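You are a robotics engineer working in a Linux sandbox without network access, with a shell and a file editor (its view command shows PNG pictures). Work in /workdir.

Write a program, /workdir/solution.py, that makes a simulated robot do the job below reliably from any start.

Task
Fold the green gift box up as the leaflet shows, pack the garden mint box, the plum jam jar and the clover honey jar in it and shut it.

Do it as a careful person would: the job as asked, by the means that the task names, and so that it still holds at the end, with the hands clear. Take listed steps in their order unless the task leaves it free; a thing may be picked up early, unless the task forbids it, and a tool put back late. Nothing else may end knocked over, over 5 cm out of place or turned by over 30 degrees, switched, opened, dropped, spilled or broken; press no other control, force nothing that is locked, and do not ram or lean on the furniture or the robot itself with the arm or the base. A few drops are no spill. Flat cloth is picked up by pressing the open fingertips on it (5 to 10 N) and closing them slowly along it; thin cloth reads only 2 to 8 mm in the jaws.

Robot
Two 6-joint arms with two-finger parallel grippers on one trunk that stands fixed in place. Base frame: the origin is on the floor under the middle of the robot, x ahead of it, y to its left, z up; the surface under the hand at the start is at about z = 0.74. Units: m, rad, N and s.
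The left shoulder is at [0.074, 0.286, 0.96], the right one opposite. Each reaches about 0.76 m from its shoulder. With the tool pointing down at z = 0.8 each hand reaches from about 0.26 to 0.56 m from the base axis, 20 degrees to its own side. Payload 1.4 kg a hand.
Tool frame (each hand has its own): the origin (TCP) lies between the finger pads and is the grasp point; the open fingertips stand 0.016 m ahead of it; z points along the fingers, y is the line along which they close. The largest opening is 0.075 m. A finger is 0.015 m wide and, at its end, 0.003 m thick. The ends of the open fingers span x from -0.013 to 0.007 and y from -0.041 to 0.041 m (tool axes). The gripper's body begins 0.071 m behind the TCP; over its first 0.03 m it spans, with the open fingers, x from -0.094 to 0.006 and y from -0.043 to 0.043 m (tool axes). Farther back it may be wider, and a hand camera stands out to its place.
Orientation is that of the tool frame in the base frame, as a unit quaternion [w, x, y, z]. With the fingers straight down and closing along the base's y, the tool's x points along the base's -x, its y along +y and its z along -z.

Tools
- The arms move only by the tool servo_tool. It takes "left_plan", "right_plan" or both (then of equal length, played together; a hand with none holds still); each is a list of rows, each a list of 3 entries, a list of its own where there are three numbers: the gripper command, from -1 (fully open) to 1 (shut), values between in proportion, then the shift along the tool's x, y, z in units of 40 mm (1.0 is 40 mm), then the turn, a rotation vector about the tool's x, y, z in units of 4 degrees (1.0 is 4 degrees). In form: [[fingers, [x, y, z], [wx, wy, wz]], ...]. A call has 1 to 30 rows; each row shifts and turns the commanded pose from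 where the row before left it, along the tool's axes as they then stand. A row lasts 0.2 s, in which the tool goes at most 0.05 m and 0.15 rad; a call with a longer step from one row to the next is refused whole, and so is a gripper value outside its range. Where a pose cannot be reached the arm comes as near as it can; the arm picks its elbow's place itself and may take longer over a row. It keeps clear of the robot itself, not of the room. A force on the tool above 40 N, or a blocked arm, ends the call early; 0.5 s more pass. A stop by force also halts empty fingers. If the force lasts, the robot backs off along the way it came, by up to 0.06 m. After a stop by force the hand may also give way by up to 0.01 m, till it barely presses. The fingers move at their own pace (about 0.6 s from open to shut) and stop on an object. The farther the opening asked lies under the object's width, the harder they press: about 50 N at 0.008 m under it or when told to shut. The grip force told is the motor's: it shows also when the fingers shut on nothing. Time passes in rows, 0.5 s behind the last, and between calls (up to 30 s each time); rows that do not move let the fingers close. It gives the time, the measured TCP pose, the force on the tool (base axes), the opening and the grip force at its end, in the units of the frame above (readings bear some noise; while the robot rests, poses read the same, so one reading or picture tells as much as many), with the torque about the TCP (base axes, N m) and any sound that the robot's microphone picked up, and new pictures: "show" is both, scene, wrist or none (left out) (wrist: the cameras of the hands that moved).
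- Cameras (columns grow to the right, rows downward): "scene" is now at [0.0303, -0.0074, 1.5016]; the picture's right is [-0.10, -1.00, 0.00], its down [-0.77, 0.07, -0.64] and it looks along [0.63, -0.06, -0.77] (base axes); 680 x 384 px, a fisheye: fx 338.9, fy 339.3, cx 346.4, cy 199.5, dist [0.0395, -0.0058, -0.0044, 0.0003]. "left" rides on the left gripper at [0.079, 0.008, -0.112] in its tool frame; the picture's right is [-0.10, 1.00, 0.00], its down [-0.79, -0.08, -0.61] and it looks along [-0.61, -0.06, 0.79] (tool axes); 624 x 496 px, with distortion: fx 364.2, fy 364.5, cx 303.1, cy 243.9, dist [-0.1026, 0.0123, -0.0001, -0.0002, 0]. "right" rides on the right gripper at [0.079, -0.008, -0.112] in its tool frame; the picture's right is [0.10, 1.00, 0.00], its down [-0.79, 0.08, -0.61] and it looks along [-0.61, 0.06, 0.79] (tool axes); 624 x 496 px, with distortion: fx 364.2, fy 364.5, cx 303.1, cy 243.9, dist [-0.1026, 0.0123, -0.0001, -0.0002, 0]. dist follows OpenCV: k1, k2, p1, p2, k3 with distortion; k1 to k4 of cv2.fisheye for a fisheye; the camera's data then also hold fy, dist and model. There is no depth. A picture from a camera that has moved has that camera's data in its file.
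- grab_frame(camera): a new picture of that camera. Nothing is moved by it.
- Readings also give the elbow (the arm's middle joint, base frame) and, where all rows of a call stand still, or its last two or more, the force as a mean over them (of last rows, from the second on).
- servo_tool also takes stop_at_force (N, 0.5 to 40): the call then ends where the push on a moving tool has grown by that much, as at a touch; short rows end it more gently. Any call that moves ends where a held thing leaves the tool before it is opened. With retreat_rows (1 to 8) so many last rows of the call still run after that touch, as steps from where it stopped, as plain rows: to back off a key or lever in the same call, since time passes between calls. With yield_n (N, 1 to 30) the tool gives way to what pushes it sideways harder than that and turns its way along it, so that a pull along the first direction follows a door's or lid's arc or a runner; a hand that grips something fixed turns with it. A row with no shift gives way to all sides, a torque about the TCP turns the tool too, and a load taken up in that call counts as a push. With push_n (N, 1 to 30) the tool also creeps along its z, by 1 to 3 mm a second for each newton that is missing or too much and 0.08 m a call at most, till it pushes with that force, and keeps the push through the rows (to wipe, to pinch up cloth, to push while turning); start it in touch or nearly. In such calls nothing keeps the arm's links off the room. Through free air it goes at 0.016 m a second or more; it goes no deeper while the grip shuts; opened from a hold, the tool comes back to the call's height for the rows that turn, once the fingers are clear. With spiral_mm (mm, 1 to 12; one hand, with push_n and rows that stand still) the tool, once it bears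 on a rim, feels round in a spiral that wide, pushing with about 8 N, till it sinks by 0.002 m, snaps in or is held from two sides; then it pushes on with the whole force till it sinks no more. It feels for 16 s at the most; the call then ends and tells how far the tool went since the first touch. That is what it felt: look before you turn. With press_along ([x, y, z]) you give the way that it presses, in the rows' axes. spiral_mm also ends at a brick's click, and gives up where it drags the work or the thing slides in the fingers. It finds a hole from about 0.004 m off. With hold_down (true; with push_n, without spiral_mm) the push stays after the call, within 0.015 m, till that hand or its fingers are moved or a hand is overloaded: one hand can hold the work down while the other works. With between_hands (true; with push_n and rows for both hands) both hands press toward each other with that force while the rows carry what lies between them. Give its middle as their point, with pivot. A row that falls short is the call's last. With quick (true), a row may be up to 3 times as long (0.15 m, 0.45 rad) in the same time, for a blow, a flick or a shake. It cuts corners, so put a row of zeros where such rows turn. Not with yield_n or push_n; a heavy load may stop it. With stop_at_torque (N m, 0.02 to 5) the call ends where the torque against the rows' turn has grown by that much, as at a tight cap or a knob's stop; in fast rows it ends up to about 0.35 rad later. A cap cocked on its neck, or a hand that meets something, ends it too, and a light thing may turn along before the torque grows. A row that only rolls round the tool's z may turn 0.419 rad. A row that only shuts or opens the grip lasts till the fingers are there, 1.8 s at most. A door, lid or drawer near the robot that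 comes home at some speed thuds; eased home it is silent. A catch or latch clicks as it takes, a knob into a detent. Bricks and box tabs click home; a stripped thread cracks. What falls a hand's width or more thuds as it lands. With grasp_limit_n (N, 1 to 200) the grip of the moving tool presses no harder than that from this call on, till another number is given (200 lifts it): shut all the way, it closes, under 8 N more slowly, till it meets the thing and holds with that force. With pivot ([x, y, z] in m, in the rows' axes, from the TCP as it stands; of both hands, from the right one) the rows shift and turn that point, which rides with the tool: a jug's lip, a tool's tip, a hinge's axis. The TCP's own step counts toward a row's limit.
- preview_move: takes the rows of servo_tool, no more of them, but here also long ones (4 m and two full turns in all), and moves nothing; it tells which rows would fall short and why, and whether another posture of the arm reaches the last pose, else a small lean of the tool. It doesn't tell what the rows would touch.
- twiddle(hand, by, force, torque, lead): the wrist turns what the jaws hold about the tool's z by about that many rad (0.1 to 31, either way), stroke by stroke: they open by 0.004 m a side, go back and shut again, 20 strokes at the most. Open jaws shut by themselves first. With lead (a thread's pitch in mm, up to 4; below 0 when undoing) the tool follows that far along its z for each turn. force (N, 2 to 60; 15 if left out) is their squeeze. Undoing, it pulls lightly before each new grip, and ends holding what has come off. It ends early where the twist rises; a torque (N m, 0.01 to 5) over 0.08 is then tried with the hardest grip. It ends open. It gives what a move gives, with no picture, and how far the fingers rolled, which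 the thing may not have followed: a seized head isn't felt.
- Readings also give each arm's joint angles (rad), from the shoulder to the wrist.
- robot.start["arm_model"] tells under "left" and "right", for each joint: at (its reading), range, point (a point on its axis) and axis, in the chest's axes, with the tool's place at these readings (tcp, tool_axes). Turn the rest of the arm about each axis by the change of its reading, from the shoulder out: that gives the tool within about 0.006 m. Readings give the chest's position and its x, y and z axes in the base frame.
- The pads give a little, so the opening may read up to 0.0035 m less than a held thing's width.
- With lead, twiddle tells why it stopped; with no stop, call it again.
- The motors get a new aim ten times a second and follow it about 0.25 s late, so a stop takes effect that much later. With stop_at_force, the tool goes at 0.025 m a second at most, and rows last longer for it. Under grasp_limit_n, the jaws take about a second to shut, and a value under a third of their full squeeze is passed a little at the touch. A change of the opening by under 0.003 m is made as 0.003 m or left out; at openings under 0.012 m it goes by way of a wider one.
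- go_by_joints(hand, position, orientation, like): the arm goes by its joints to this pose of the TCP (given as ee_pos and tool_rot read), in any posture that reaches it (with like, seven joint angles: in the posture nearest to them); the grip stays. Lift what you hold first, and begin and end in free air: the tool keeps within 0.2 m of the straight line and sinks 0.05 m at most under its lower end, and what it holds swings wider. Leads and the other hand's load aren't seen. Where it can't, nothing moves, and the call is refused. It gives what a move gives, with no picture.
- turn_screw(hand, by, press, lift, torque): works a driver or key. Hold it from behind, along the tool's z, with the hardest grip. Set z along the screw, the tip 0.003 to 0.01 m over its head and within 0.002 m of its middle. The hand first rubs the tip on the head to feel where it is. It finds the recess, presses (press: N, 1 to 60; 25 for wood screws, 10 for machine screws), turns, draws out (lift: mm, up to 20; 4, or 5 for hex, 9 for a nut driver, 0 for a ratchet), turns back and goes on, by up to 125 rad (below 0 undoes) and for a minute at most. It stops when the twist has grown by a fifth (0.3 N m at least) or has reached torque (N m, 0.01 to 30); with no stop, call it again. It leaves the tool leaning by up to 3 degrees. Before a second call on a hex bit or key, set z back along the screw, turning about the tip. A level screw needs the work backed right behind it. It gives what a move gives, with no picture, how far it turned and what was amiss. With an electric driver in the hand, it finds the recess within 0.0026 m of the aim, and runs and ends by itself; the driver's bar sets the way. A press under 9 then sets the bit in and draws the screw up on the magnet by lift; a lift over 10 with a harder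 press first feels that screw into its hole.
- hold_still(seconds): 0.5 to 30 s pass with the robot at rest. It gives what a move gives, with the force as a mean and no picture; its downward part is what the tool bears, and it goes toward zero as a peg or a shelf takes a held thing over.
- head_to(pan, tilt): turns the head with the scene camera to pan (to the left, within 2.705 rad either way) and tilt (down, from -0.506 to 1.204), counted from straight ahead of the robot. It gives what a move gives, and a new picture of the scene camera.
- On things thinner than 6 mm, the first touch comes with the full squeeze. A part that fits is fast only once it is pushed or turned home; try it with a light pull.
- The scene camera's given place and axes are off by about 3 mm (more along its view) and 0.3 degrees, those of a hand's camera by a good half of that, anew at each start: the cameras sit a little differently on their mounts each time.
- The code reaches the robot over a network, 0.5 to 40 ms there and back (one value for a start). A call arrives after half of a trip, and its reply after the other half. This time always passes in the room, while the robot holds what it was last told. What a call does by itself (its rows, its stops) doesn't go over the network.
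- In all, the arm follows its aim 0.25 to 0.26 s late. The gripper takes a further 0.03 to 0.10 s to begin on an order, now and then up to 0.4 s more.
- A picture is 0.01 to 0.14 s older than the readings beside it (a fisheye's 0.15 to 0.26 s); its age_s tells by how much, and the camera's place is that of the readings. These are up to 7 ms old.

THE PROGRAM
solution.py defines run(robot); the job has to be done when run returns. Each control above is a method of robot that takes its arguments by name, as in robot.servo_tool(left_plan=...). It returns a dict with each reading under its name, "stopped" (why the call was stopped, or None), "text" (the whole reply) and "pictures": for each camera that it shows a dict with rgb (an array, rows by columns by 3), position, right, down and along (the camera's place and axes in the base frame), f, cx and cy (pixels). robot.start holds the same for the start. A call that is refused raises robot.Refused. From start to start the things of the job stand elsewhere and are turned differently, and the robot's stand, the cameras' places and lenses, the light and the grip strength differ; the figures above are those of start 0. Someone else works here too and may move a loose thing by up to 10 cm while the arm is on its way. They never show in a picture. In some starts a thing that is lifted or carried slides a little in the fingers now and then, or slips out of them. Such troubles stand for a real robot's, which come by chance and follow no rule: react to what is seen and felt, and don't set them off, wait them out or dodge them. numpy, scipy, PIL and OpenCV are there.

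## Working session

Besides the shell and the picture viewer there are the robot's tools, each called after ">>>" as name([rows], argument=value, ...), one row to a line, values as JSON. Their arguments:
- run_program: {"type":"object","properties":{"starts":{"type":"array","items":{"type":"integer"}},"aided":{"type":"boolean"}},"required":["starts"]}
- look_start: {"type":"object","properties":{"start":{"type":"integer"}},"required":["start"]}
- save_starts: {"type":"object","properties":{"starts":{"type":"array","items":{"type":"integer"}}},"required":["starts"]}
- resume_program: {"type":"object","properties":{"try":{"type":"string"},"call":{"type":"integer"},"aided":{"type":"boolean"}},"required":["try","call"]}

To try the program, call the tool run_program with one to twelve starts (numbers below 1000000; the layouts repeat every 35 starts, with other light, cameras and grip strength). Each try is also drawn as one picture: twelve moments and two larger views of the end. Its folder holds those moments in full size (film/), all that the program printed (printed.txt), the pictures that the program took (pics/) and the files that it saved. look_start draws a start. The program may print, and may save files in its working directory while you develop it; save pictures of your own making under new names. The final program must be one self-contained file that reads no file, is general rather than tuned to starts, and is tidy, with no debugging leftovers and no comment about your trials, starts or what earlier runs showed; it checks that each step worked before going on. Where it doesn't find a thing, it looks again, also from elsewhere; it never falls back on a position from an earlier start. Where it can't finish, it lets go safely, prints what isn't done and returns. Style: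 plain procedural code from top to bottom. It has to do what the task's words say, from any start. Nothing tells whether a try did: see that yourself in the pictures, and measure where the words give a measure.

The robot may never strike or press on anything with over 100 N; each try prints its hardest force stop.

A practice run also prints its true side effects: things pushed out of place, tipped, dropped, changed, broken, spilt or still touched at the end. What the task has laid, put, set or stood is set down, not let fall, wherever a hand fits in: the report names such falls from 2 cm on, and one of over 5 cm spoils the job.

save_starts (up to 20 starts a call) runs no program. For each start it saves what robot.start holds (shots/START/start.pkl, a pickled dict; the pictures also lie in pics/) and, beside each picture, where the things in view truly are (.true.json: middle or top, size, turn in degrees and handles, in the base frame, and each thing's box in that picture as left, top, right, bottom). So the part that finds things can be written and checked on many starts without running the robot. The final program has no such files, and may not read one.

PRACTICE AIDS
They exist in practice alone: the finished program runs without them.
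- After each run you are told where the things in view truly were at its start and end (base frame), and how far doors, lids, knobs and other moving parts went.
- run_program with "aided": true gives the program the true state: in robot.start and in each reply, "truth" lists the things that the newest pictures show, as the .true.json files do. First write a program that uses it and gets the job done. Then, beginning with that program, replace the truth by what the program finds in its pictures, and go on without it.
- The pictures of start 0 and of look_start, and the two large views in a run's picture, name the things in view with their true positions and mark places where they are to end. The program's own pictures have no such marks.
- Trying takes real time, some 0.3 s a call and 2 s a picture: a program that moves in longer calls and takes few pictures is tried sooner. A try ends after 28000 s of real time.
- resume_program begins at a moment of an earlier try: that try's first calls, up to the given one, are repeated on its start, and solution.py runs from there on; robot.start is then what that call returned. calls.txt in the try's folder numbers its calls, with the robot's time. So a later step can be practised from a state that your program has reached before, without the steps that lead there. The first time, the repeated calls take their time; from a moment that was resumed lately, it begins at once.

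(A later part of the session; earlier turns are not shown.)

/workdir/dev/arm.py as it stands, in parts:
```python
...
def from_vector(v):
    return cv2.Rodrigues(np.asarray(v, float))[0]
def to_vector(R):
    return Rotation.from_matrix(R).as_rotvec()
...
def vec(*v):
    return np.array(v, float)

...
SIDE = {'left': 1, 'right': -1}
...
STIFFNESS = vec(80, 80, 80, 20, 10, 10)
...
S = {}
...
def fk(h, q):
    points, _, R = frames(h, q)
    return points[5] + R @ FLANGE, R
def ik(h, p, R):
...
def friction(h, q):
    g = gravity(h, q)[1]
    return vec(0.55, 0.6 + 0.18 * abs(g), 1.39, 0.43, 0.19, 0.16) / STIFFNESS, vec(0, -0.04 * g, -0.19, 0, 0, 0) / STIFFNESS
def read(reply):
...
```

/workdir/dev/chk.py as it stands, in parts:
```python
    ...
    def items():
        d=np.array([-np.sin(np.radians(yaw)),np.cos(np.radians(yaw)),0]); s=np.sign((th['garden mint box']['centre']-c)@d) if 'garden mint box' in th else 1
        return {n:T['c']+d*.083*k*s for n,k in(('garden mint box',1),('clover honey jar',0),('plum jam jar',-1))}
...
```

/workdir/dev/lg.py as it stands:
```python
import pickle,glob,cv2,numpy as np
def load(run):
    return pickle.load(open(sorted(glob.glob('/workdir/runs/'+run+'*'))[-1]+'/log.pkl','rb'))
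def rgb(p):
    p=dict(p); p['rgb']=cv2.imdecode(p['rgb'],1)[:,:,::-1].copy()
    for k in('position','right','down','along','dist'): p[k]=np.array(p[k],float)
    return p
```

```bash
cd /workdir/dev && grep -E "^item|^tray|^table|^cal" /workdir/runs/077_start11/out.txt | sed -E 's/  */ /g; s/array//g; s/np.float64//g' | cut -c1-170
```

```text
cal l [ 8. -4. 3.] [0.4 0.2 1.8 0.7 0.9 2.6] scene [-0.2 1.2 0.4] [-0.22 0.06 -0.05]
cal r [-0. 3. -7.] [-0.8 -0.4 0.1 0.5 -2.6 -0.7] scene [-0. 1.2 0.3] [-0.22 0.08 -0.09]
table [0.316 0.808]
tray scene (([ 0.602, -0.207, 0.751]), (72.0)) [[0.605, -0.206, 0.745], 72.0]
tray right (([ 0.621, -0.208, 0.751]), (72.0)) [[0.605, -0.206, 0.745], 72.0]
tray right None [[0.605, -0.206, 0.745], 72.0]
tray scene (([ 0.605, -0.24 , 0.751]), (72.0)) [[0.608, -0.239, 0.745], 72.0]
cal l [10. -4. 1.] [0.3 0. 1.7 1. 0.8 2.4] scene [0. 1.3 0.1] [-0.22 0.09 -0.12]
cal r [ 1. 1. -1.] [-0.4 -0.7 0.5 -0.3 -1.7 -0.4] scene [-0.2 1.4 0. ] [-0.21 0.1 -0.11]
item #642 garde s 0.18 ('err', ([ 0., -1.]), -6) true [0.531, -0.214, 0.758] 0
item #646 garde r 0.19 ('err', ([2., 8.]), -2) true [0.531, -0.214, 0.758] 0
item #671 garde s 0.20 ('err', ([-1., -1.]), 3) true [41. -6. 16.] 0
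item #677 plum s 0.42 ('err', ([-1., -1.]), '') true [0.689, -0.265, 0.764] 0
item #680 plum r 0.55 ('err', ([6., 2.]), '') true [0.689, -0.265, 0.764] 0
item #706 plum s 0.41 ('err', ([-4., 0.]), '') true [-15. 20. 22.] 0
item #712 clove s 0.37 ('err', ([-8., 1.]), '') true [0.61, -0.24, 0.764] 0
item #715 clove r 0.49 ('err', ([0., 2.]), '') true [0.61, -0.24, 0.764] 0
item #750 clove s 0.23 ('err', ([ -6., -82.]), '') true [-39. -10. 25.] 90
tray scene (([ 0.605, -0.24 , 0.751]), (72.0)) [[0.608, -0.239, 0.745], 72.0]
tray right (([ 0.613, -0.24 , 0.751]), (72.0)) [[0.608, -0.239, 0.745], 72.0]
tray scene (([ 0.605, -0.21 , 0.751]), (71.0)) [[0.609, -0.208, 0.745], 72.0]
```

```bash
cd /workdir/dev && ls /workdir/runs/077_start11/ && cat /workdir/runs/077_start11/printed.txt | cut -c1-300 | head; awk '/item #712/,/MARK pack/' /workdir/runs/077_start11/out.txt | sed -E 's/  */ /g; s/\[ /[/g; s/ \]/]/g; s/\. / /g; s/\.\]/]/g; s/array//g' | cut -c1-170; RAW=1 N=2 python3 dr.py 077_start11 715 750
```

```text
calls.txt
film
film.png
log.pkl
marks.pkl
out.txt
pics
printed.txt
solution.py
item #712 clove s 0.37 ('err', ([-8., 1]), '') true [0.61, -0.24, 0.764] 0
item #715 clove r 0.49 ('err', ([0., 2]), '') true [0.61, -0.24, 0.764] 0
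L #716 pack:4 395 120 -81 err 2 1 0 289/5 | F=89 lfe=90 rfe=90 lo=90 lt=90 ro=90 li=90 B=89 rt=88 lbe=90 ri=91 lw=13 rbe=90
 m #717 take_to_box:3 r [390.6 153.6 64] err [3 -8 -4] F [-0 -0 1] w 71.6 0.1
 m #720 take_to_box:4 settled r [387 154.4 64.4] err [-1 -7 -4] F [1 4 -1] w 71.6 0.2
 m #721 take_to_box:5 r [387.6 158.5 26.6] err [-0 -3 -1] F [-0 1 1] w 71.6 0.1
 m #723 take_to_box:6 settled r [387.7 161.9 27.1] err [-0 0 -1] F [-0 -4 1] w 71.6 0.1
 m #724 take_to_box:8 r [385 152.9 23.3] err [-3 -9 -5] F [0 3 -1] w 41.9 26.8
 m #725 take_to_box:14 r [390.3 156.4 83.7] err [3 -5 1] F [0 0 -2] w 41.9 25.9
 m #727 take_to_box:16 r [-43.7 -20.4 104.9] err [-1 -3 -4] F [4 -3 -1] w 41.9 26.3
 m #733 take_to_box:18 settled r [-43.7 -17.9 115.3] err [-1 -1 6] F [3 -2 -2] w 41.9 26.6
 m #735 take_to_box:19 r [-41.5 -10.5 52.3] err [1 2 11] F [-0 -2 6] w 41.9 26.8
 m #741 take_to_box:20 settled r [-45 -8.5 51.2] err [-2 5 10] F [5 -5 14] w 41.9 26.6
 m #743 take_to_box:21 r [-45.4 -8.8 49.6] err [-2 4 24] F [2 -4 18] w 41.9 26.9
 m #745 take_to_box:22 r [-36.3 -21.9 6.4] err [7 -9 -21] F [-0 -0 2] w 50.8 0.1
 m #747 take_to_box:24 r [171.7 -15.6 110.8] err [2 -1 -3] F [-2 2 -0] w 51.2 0.0
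L #750 pack:7 391 121 -80 err 1 1 0 295/6 | F=89 lfe=90 rfe=90 lo=90 lt=90 ro=90 li=90 B=89 rt=88 lbe=90 ri=91 lw=13 rbe=90
item #750 clove s 0.23 ('err', ([-6., -82]), '') true [-39 -10 25] 90
MARK pack 750
```

View /workdir/dev/t.jpg

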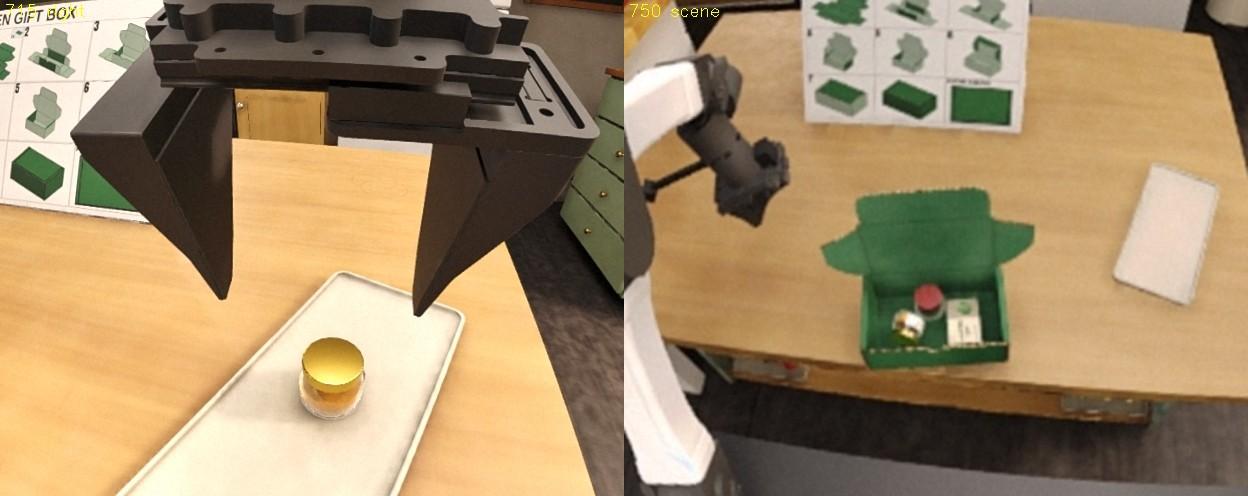

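```bash
cd /workdir/dev
cat lg.py tq.py; ls -la --time-style=full-iso /workdir/runs/077_start*/ | grep -E "solution|film.png"; ls -la --time-style=full-iso /workdir/runs/076_start*/ | grep -E "film.png"
cat > fr.py <<'E'
# fr.py RUN... : joint friction seen in free moves
import sys
exec(open('/workdir/dev/tq.py').read())
from lg import load
def series(run):
    log=load(run); S['left']={};S['right']={}; S['clicks']=0; read(log[0][3])
    cmd={h:fk(h,S[h]['q']) for h in SIDE}; out={h:[] for h in SIDE}
    for n,name,kw,d in log[1:]:
        if name!='servo_tool': continue
        q0={h:S[h]['q'] for h in SIDE}; read(d)
        for h in SIDE:
            p,R=cmd[h]
            for _,s,w in kw.get(h+'_plan',[]): p=p+R@np.array(s)*.04; R=R@from_vector(np.radians(4)*np.array(w))
            cmd[h]=p,R
            if d['stopped'] or 'out of reach' in d['text']: cmd[h]=fk(h,S[h]['q']); continue
            if h+'_plan' in kw: out[h].append((n,d['at'],ik(h,p,R)[0],S[h]['q'],S[h]['q']-q0[h],S[h]['force']))
    return out
if __name__=='__main__':
  for run in sys.argv[1:]:
    for h,rows in series(run).items():
        free=[r for r in rows if r[1].split(':')[0] in('go_to_viewpoint','park','stand_by','look_closely')]
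        E=np.array([(c-q)*STIFFNESS for _,_,c,q,d,f in free]); D=np.array([r[4] for r in free]); M=np.array([friction(h,r[3]) for r in free])*STIFFNESS
        rel=(E-M[:,1])*np.sign(D)/M[:,0]
        print(run,h,len(free),' | '.join('%.2f/%.2f ±%.2f'%(np.median(rel[D[:,j]>.05,j]),np.median(rel[D[:,j]<-.05,j]),rel[np.abs(D[:,j])>.05,j].std()) for j in range(6)))
E
python3 fr.py 077_start5 077_start11 077_start22
```

```text
import pickle,glob,cv2,numpy as np
def load(run):
    return pickle.load(open(sorted(glob.glob('/workdir/runs/'+run+'*'))[-1]+'/log.pkl','rb'))
def rgb(p):
    p=dict(p); p['rgb']=cv2.imdecode(p['rgb'],1)[:,:,::-1].copy()
    for k in('position','right','down','along','dist'): p[k]=np.array(p[k],float)
    return p
# helper: load library without robot, ideal calibration
import numpy as np
src=''.join(open('/workdir/dev/'+f).read() for f in ('arm.py','vis.py','see.py','table.py','fold.py','items.py','lid.py') if __import__('os').path.exists('/workdir/dev/'+f))
exec(src); S.update(left={},right={},bent=set(),clicks=0)
np.set_printoptions(suppress=True,linewidth=200,precision=2)
def show(h,key,t=''):
    p,R=key[:2]; q,m=reading_for(h,p-R@TIP,R); print(t,'m %.2f'%m,np.degrees(q).round(),'hull x %.0f'%(np.min(p[0]+HULL@R[0])*1000),'tip',(p*1000).round())
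import geo
def hull(h,key):
    geo.KNOWN[:]=KNOWN; p,R,w,_=key; return geo.place(local(p),box_frame()[1].T@R,w or 0,h)
def gaps(h,key,angles,o=None,lim=15): return geo.clear(hull(h,key),angles,o and hull(other(h),o),lim)
-rw-r--r--  1 agent agent 1618551 1970-01-01 00:00:00.000000000 +0000 film.png
-rw-r--r--  1 agent agent   77932 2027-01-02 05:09:36.588791517 +0000 solution.py
-rw-r--r--  1 agent agent  1624233 1970-01-01 00:00:00.000000000 +0000 film.png
-rw-r--r--  1 agent agent    77932 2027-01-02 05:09:38.388913020 +0000 solution.py
-rw-r--r--  1 agent agent  1652851 1970-01-01 00:00:00.000000000 +0000 film.png
-rw-r--r--  1 agent agent    77932 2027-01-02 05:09:38.669705533 +0000 solution.py
-rw-r--r--  1 agent agent  1608834 1970-01-01 00:00:00.000000000 +0000 film.png
-rw-r--r--  1 agent agent    77932 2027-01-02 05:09:38.337159773 +0000 solution.py
-rw-r--r--  1 agent agent 1578924 1970-01-01 00:00:00.000000000 +0000 film.png
-rw-r--r--  1 agent agent  1613700 1970-01-01 00:00:00.000000000 +0000 film.png
-rw-r--r--  1 agent agent  1553933 1970-01-01 00:00:00.000000000 +0000 film.png
-rw-r--r--  1 agent agent  1627395 1970-01-01 00:00:00.000000000 +0000 film.png
077_start5 left 26 1.02/0.36 ±0.50 | 1.08/0.85 ±0.24 | 0.68/1.33 ±0.45 | 0.86/0.74 ±0.23 | 1.12/1.04 ±0.34 | 1.27/1.37 ±0.31
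077_start5 right 27 1.00/1.17 ±0.63 | 1.03/0.92 ±0.15 | 0.77/1.37 ±0.44 | 1.37/1.25 ±0.25 | 1.21/1.01 ±0.17 | 1.05/1.21 ±0.22
077_start11 left 36 0.45/0.74 ±0.66 | 0.99/1.06 ±0.27 | 0.86/0.89 ±0.41 | 0.94/0.95 ±0.25 | 1.10/1.09 ±0.20 | 1.32/1.06 ±0.44
077_start11 right 47 0.15/0.20 ±0.78 | 1.31/0.67 ±0.45 | 0.66/2.45 ±1.32 | 1.61/0.68 ±0.71 | 0.80/0.82 ±0.19 | 1.23/1.09 ±0.37
077_start22 left 27 0.53/0.91 ±0.81 | 1.09/0.91 ±0.25 | 1.04/1.58 ±0.63 | 1.20/1.01 ±0.36 | 0.96/0.92 ±0.22 | 1.21/1.30 ±0.33
077_start22 right 26 0.53/0.42 ±0.63 | 1.09/0.91 ±0.40 | 1.17/0.84 ±1.19 | 0.85/0.95 ±0.45 | 1.01/1.14 ±0.21 | 1.29/1.43 ±0.34
```

```bash
cd /workdir/dev && cat > fr2.py <<'E'
import sys; a=sys.argv[1:]; sys.argv=['x']
__name__='m'; exec(open('fr.py').read())
for n,at,c,q,d,f in series(a[0])[a[1]]:
    if int(a[2])<=n<=int(a[3]): print(n,at.ljust(16),'q',np.degrees(q).round().astype(int),'tau',((c-q)*STIFFNESS).round(2),'moved',(d*1000).round().astype(int))
E
python3 fr2.py 077_start11 right 640 748 | sed -E 's/  +/ /g' | cut -c1-140
```

```text
645 look_closely:4 q [ 10 48 58 69 -8 -55] tau [-0.06 2.87 -4.17 0.88 -0.16 -0.2 ] moved [ 724 717 -706 154 -150 -867]
648 take_to_box:3 q [ 4 44 85 34 -32 -61] tau [-0.19 2.39 0.33 -0.52 -0.19 -0.1 ] moved [-110 -68 487 -601 -419 -98]
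649 take_to_box:4 q [ 5 44 85 34 -32 -61] tau [ 0.43 2.73 -2.29 -0.33 -0.15 0.2 ] moved [ 6 0 -2 -14 -5 2]
650 take_to_box:5 q [ 5 49 88 27 -31 -61] tau [ 0.43 2.17 0.31 -0.32 0.15 0.16] moved [ 1 82 42 -115 9 5]
651 take_to_box:6 q [ 4 48 88 27 -32 -60] tau [-0.11 -2.22 -2.31 0.59 -0.14 0.12] moved [ -7 -10 -2 0 -9 4]
652 take_to_box:6 q [ 5 49 88 27 -31 -61] tau [ 0.43 2.51 -3.04 0.76 0.15 -0.16] moved [ 7 3 0 0 9 -4]
653 take_to_box:8 q [ 5 49 87 27 -32 -61] tau [ 0.43 2.51 -2.81 0.66 -0.12 -0.11] moved [ 0 0 -2 4 -11 -5]
654 take_to_box:14 q [ 4 42 84 36 -32 -61] tau [-0.22 -1.68 -2.66 0.73 0.16 0.15] moved [ -7 -110 -61 157 9 5]
656 take_to_box:16 q [54 40 83 29 25 39] tau [ 0.1 2.39 -3.27 0.76 0.18 0.16] moved [ 875 -40 -14 -131 991 1745]
657 take_to_box:18 q [54 40 83 29 26 40] tau [-0.52 2.74 -4. 0.9 0.13 0.15] moved [ -6 0 -12 9 4 2]
659 take_to_box:19 q [54 48 87 18 25 39] tau [-0.93 1.83 0.2 -0.35 -0.21 -0.18] moved [ 2 135 77 -196 -5 -3]
660 take_to_box:20 q [54 47 87 18 25 39] tau [-0.51 -2.86 -2.42 0.51 -0.13 -0.15] moved [-10 -7 -2 0 -9 -4]
661 take_to_box:20 q [54 47 87 18 25 39] tau [ 0.57 -2.21 -3.25 0.58 0.17 0.14] moved [ 5 -7 0 0 9 4]
663 take_to_box:20 q [54 47 87 18 25 39] tau [ 0.35 2.5 -3.69 0.66 -0.19 -0.14] moved [ 3 3 -5 0 -2 -4]
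665 take_to_box:21 q [54 49 87 17 25 39] tau [-0.13 3.67 0.45 -0.36 -0.15 0.01] moved [ 0 35 8 -24 2 4]
666 take_to_box:22 q [54 50 87 15 25 39] tau [-0.32 1.45 -1.89 -0.04 -0.01 -0. ] moved [ -5 7 0 -30 0 0]
668 take_to_box:24 q [ 41 20 115 14 19 28] tau [-0.73 -1.99 0.21 -0.32 -0.2 -0.22] moved [-218 -517 482 -23 -110 -203]
670 park:1 q [-31 7 98 59 1 -6] tau [ 0.49 -0.77 -3.62 0.87 -0.12 -0.12] moved [-1262 -220 -288 801 -311 -583]
674 park:1 q [-31 8 98 60 1 -6] tau [ 1.19 1.94 -2.82 0.65 0.21 0.18] moved [ 5 9 -10 11 5 2]
679 look_closely:4 q [ 4 57 46 47 0 1] tau [ 0.03 3.7 -5.24 -0.03 -0.06 0.17] moved [ 603 852 -899 -220 -19 105]
682 take_to_box:3 q [ 4 58 68 5 2 1] tau [ 0.43 1.82 0.75 -0.7 0.14 0.12] moved [ 1 30 379 -745 21 10]
683 take_to_box:4 q [ 3 58 68 3 1 1] tau [-0.27 -2.77 -1.87 -0.18 -0.12 -0.1 ] moved [ -5 -13 -2 -40 -12 -10]
684 take_to_box:4 q [ 4 58 68 3 2 1] tau [ 0.43 2.54 -2.15 0.76 0.11 0.14] moved [ 5 4 0 10 15 8]
685 take_to_box:4 q [ 3 58 68 4 1 1] tau [-0.27 2.59 -2.44 0.8 -0.1 -0.15] moved [ -5 2 0 14 -17 -3]
686 take_to_box:5 q [ 4 63 69 -1 1 1] tau [ 0.49 2.27 0.82 -0.51 0.18 -0.15] moved [ 5 80 23 -92 10 0]
687 take_to_box:6 q [ 4 62 69 -2 2 1] tau [ 0.43 -3.22 -1.96 -0.27 0.14 -0.12] moved [ 0 -4 0 -16 4 -2]
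688 take_to_box:8 q [ 4 62 69 -2 1 1] tau [ 0.44 -3.14 -1.96 0.63 -0.12 0.14] moved [ 0 -1 0 2 -12 5]
689 take_to_box:14 q [ 4 56 68 6 1 1] tau [ 0.36 -2.82 -3.54 0.73 0.2 -0.14] moved [ 0 -105 -18 134 5 -5]
691 take_to_box:16 q [60 46 77 19 37 39] tau [-0.24 2.22 -3.47 0.72 0.15 0.14] moved [ 981 -178 154 243 628 663]
692 take_to_box:18 q [60 46 75 21 37 39] tau [-0.94 2.12 -2.79 0.45 -0.15 -0.2 ] moved [ -5 2 -32 28 -8 2]
693 take_to_box:18 q [59 46 76 20 37 39] tau [-0.93 2.03 0.03 -0.48 0.18 -0.21] moved [ -5 0 23 -11 5 -3]
694 take_to_box:18 q [59 46 76 20 37 38] tau [-0.76 1.93 -2.91 -0.49 0.14 -0.17] moved [-2 0 2 -2 3 -4]
695 take_to_box:19 q [59 54 79 10 37 38] tau [-0.72 1.69 0.77 -0.46 -0.15 -0.14] moved [ -2 130 49 -188 -10 -2]
696 take_to_box:20 q [59 53 79 9 37 39] tau [-0.51 -3.31 -2.01 -0.38 0.16 0.11] moved [-2 -3 0 -4 7 7]
697 take_to_box:20 q [59 53 79 9 37 38] tau [ 0.28 -3.27 -2.44 0.47 -0.17 -0.16] moved [ 6 -3 0 2 -5 -5]
698 take_to_box:20 q [59 53 79 10 37 38] tau [-0.5 -3.23 -2.87 0.42 0.11 -0.14] moved [-4 0 0 4 10 -2]
700 take_to_box:21 q [59 55 80 7 37 38] tau [-0.19 3.42 0.47 -0.08 -0.26 0.02] moved [ 4 36 7 -39 -3 2]
701 take_to_box:22 q [59 55 79 7 36 38] tau [-0.29 -2.91 -1.91 -0.24 -0.13 0.01] moved [ -6 -9 -2 -7 -11 0]
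703 take_to_box:24 q [ 44 14 127 -6 27 26] tau [-0.5 -1.91 0.38 -0.43 -0.19 -0.21] moved [-258 -706 839 -228 -164 -223]
705 park:1 q [-31 8 97 60 1 -6] tau [ 0.89 -1.09 -2.66 0.69 -0.1 -0.09] moved [-1321 -119 -525 1153 -454 -548]
709 park:1 q [-31 8 97 61 1 -6] tau [ 1.59 1.78 -2.5 0.51 0.24 0.21] moved [ 5 7 -2 9 4 2]
714 look_closely:4 q [ 7 47 60 53 0 0] tau [ 0.23 3.82 -5.42 0.09 -0.05 0.19] moved [ 663 688 -656 -133 -18 104]
717 take_to_box:3 q [ 6 49 75 24 1 1] tau [-0.16 3.36 -1.87 -0.21 0.16 0.16] moved [ -7 36 260 -497 18 7]
718 take_to_box:4 q [ 7 50 74 24 1 1] tau [ 0.46 3.39 -4.49 0.73 -0.13 0.15] moved [ 6 14 -2 -4 -9 0]
719 take_to_box:4 q [ 7 50 72 25 1 1] tau [ 0.37 3.11 -3.48 0.71 0.18 0.13] moved [ 0 4 -49 16 7 2]
720 take_to_box:4 q [ 7 50 74 25 1 1] tau [ 0.28 -2.51 -0.51 0.61 0.17 -0.14] moved [ 0 -11 34 4 0 -4]
721 take_to_box:5 q [ 7 54 76 18 1 1] tau [ 0.34 2.85 -0.5 -0.18 0.14 0.16] moved [ 1 65 48 -131 3 2]
722 take_to_box:6 q [ 7 54 76 18 1 1] tau [ 0.24 2.93 -3.2 0.68 -0.17 0.13] moved [ 0 7 -1 0 -6 4]
723 take_to_box:6 q [ 7 54 75 19 1 1] tau [ 0.15 2.61 -2.81 0.65 0.16 -0.13] moved [ 0 5 -25 14 5 -7]
724 take_to_box:8 q [ 7 54 77 19 1 1] tau [ 0.18 -2.5 -0.98 0.61 -0.11 0.11] moved [ 0 -12 32 1 -11 8]
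725 take_to_box:14 q [ 6 48 73 27 1 0] tau [-0.19 -1.31 -4.62 0.93 0.18 -0.12] moved [ -7 -100 -63 140 9 -10]
727 take_to_box:16 q [61 55 51 52 26 48] tau [-0.04 2.16 -2.59 0.55 0.13 0.1 ] moved [ 960 129 -381 438 429 833]
729 take_to_box:18 q [61 55 51 52 25 48] tau [-0.74 1.9 -3.37 0.53 -0.15 -0.16] moved [ -5 2 -3 7 -10 -6]
731 take_to_box:18 q [61 54 51 52 26 48] tau [-0.76 -1.63 -3.98 0.52 0.13 -0.16] moved [ -2 -23 -2 0 10 0]
733 take_to_box:18 q [61 54 51 52 25 48] tau [-0.79 3.52 -4.43 0.5 -0.15 -0.16] moved [ 0 4 -2 0 -10 0]
735 take_to_box:19 q [61 58 59 40 27 47] tau [-0.9 4.17 0.66 -0.51 -0.06 -0.09] moved [ -1 66 135 -206 28 -10]
737 take_to_box:20 q [61 58 58 40 26 47] tau [-0.96 5.49 -1.16 -0.55 -0.39 0.2 ] moved [ -2 7 -12 -2 -5 3]
739 take_to_box:20 q [61 58 58 40 26 47] tau [-1.03 6.8 1.54 -0.53 -0.57 0.23] moved [ 0 0 1 -3 -2 0]
741 take_to_box:20 q [61 58 58 40 26 47] tau [-1.09 7.96 1.96 -0.47 -0.73 0.27] moved [ 0 2 -1 -2 -2 0]
743 take_to_box:21 q [61 59 58 39 28 47] tau [-0.96 8.84 3.47 -0.81 -0.74 0.1 ] moved [ 9 2 8 -12 25 -1]
745 take_to_box:22 q [61 62 61 37 25 48] tau [-0.97 0.44 -1.25 -0.15 -0.19 0.09] moved [ -4 56 46 -37 -41 12]
747 take_to_box:24 q [ 40 21 109 22 16 28] tau [-0.24 -2.52 0.47 -0.25 -0.16 -0.16] moved [-372 -712 832 -269 -155 -356]
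```

```bash
cd /workdir/dev && cat > fr3.py <<'E'
import sys; a=sys.argv[1:]; sys.argv=['x']
__name__='m'; exec(open('fr.py').read())
from scipy.optimize import least_squares
for run in a:
  log=load(run); first=min([n for n,_,_,d in log[1:] if d.get('stopped')]+[9999])
  for h,rows in series(run).items():
    free=[r for r in rows if r[0]<first and r[1].split(':')[0] in('go_to_viewpoint','park','stand_by','look_closely','drag_blank') and np.linalg.norm(r[5])<6]
    st=log[0][3]; read(st); p0,R0=fk(h,S[h]['q']); w,*xyz=st[h+'_tool_rot']
    def res(x):
        Q=from_vector(x[3:6]); out=[]
        for _,_,c,q,d,f in free:
            p,R=fk(h,c); c2=ik(h,Q@(p-p0)+p0+x[:3],Q@R)[0]; dead,bias=friction(h,q)
            out.append(((c2-q)-bias-np.sign(d)*dead*x[6:])*(np.abs(d)>.05)*STIFFNESS/vec(.5,.5,.5,.12,.05,.05))
        return np.ravel(out)
    x0=np.r_[np.zeros(6),np.ones(6)]; s=least_squares(res,x0,loss='soft_l1')
    nominal=np.diag([-1.,1,-1])
    print(run,h[0],len(free),'dp',(s.x[:3]*1000).round(1),'dR',(s.x[3:6]*1000).round(),'to nominal',(to_vector(nominal@R0.T)*1000).round(),'fric',s.x[6:].round(2),'rms %.2f -> %.2f'%(res(x0).std(),res(s.x).std()),'fk err',((p0-st[h+'_ee_pos'])*1000).round(1))
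E
python3 fr3.py 077_start5 077_start11 077_start22 076_start5 | sed -E 's/  +/ /g'
```

```text
077_start5 l 26 dp [-1.7 -0.2 -0.9] dR [ 1. 3. -1.] to nominal [ 6. 9. 17.] fric [0.67 0.95 0.99 0.82 1.09 1.41] rms 1.06 -> 0.71 fk err [0.3 0.5 0.3]
077_start5 r 28 dp [-0.8 0.2 -0.8] dR [-0. 3. -1.] to nominal [-25. 11. -7.] fric [0.99 0.98 0.95 1.25 1.09 1.18] rms 0.89 -> 0.71 fk err [0.2 0.1 0. ]
077_start11 l 52 dp [ 0.5 -0.4 -0.1] dR [0. 2. 4.] to nominal [15. 7. 17.] fric [0.57 0.98 0.83 0.93 1.11 1.17] rms 0.94 -> 0.84 fk err [-0.2 0. 0.4]
077_start11 r 61 dp [-2.2 -0.4 -1.3] dR [ 1. -2. 0.] to nominal [ -5. -12. 16.] fric [0.39 0.91 1.21 1.21 0.8 1.2 ] rms 2.11 -> 1.16 fk err [-0.2 -0.2 -0. ]
077_start22 l 36 dp [-0.6 0.2 -0.4] dR [-1. 1. -0.] to nominal [-13. 8. 23.] fric [0.6 0.93 1.14 1.09 0.97 1.19] rms 1.03 -> 0.97 fk err [ 0.1 -0.2 0. ]
077_start22 r 36 dp [-0.4 -0. 0.4] dR [-0. 0. 1.] to nominal [-22. -11. -25.] fric [0.43 0.96 1. 0.96 1.09 1.32] rms 1.79 -> 1.72 fk err [-0.3 0.1 -0.1]
076_start5 l 29 dp [-1.5 -0.6 -0.6] dR [ 1. 3. -2.] to nominal [ 6. 9. 17.] fric [0.56 0.95 1.03 0.76 1.06 1.37] rms 1.12 -> 0.89 fk err [0.3 0.5 0.3]
076_start5 r 30 dp [-1.2 -0.1 -1. ] dR [-2. 4. -1.] to nominal [-25. 11. -7.] fric [1.07 0.97 0.94 1.14 1.07 1.17] rms 1.08 -> 0.98 fk err [0.2 0.1 0. ]
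```

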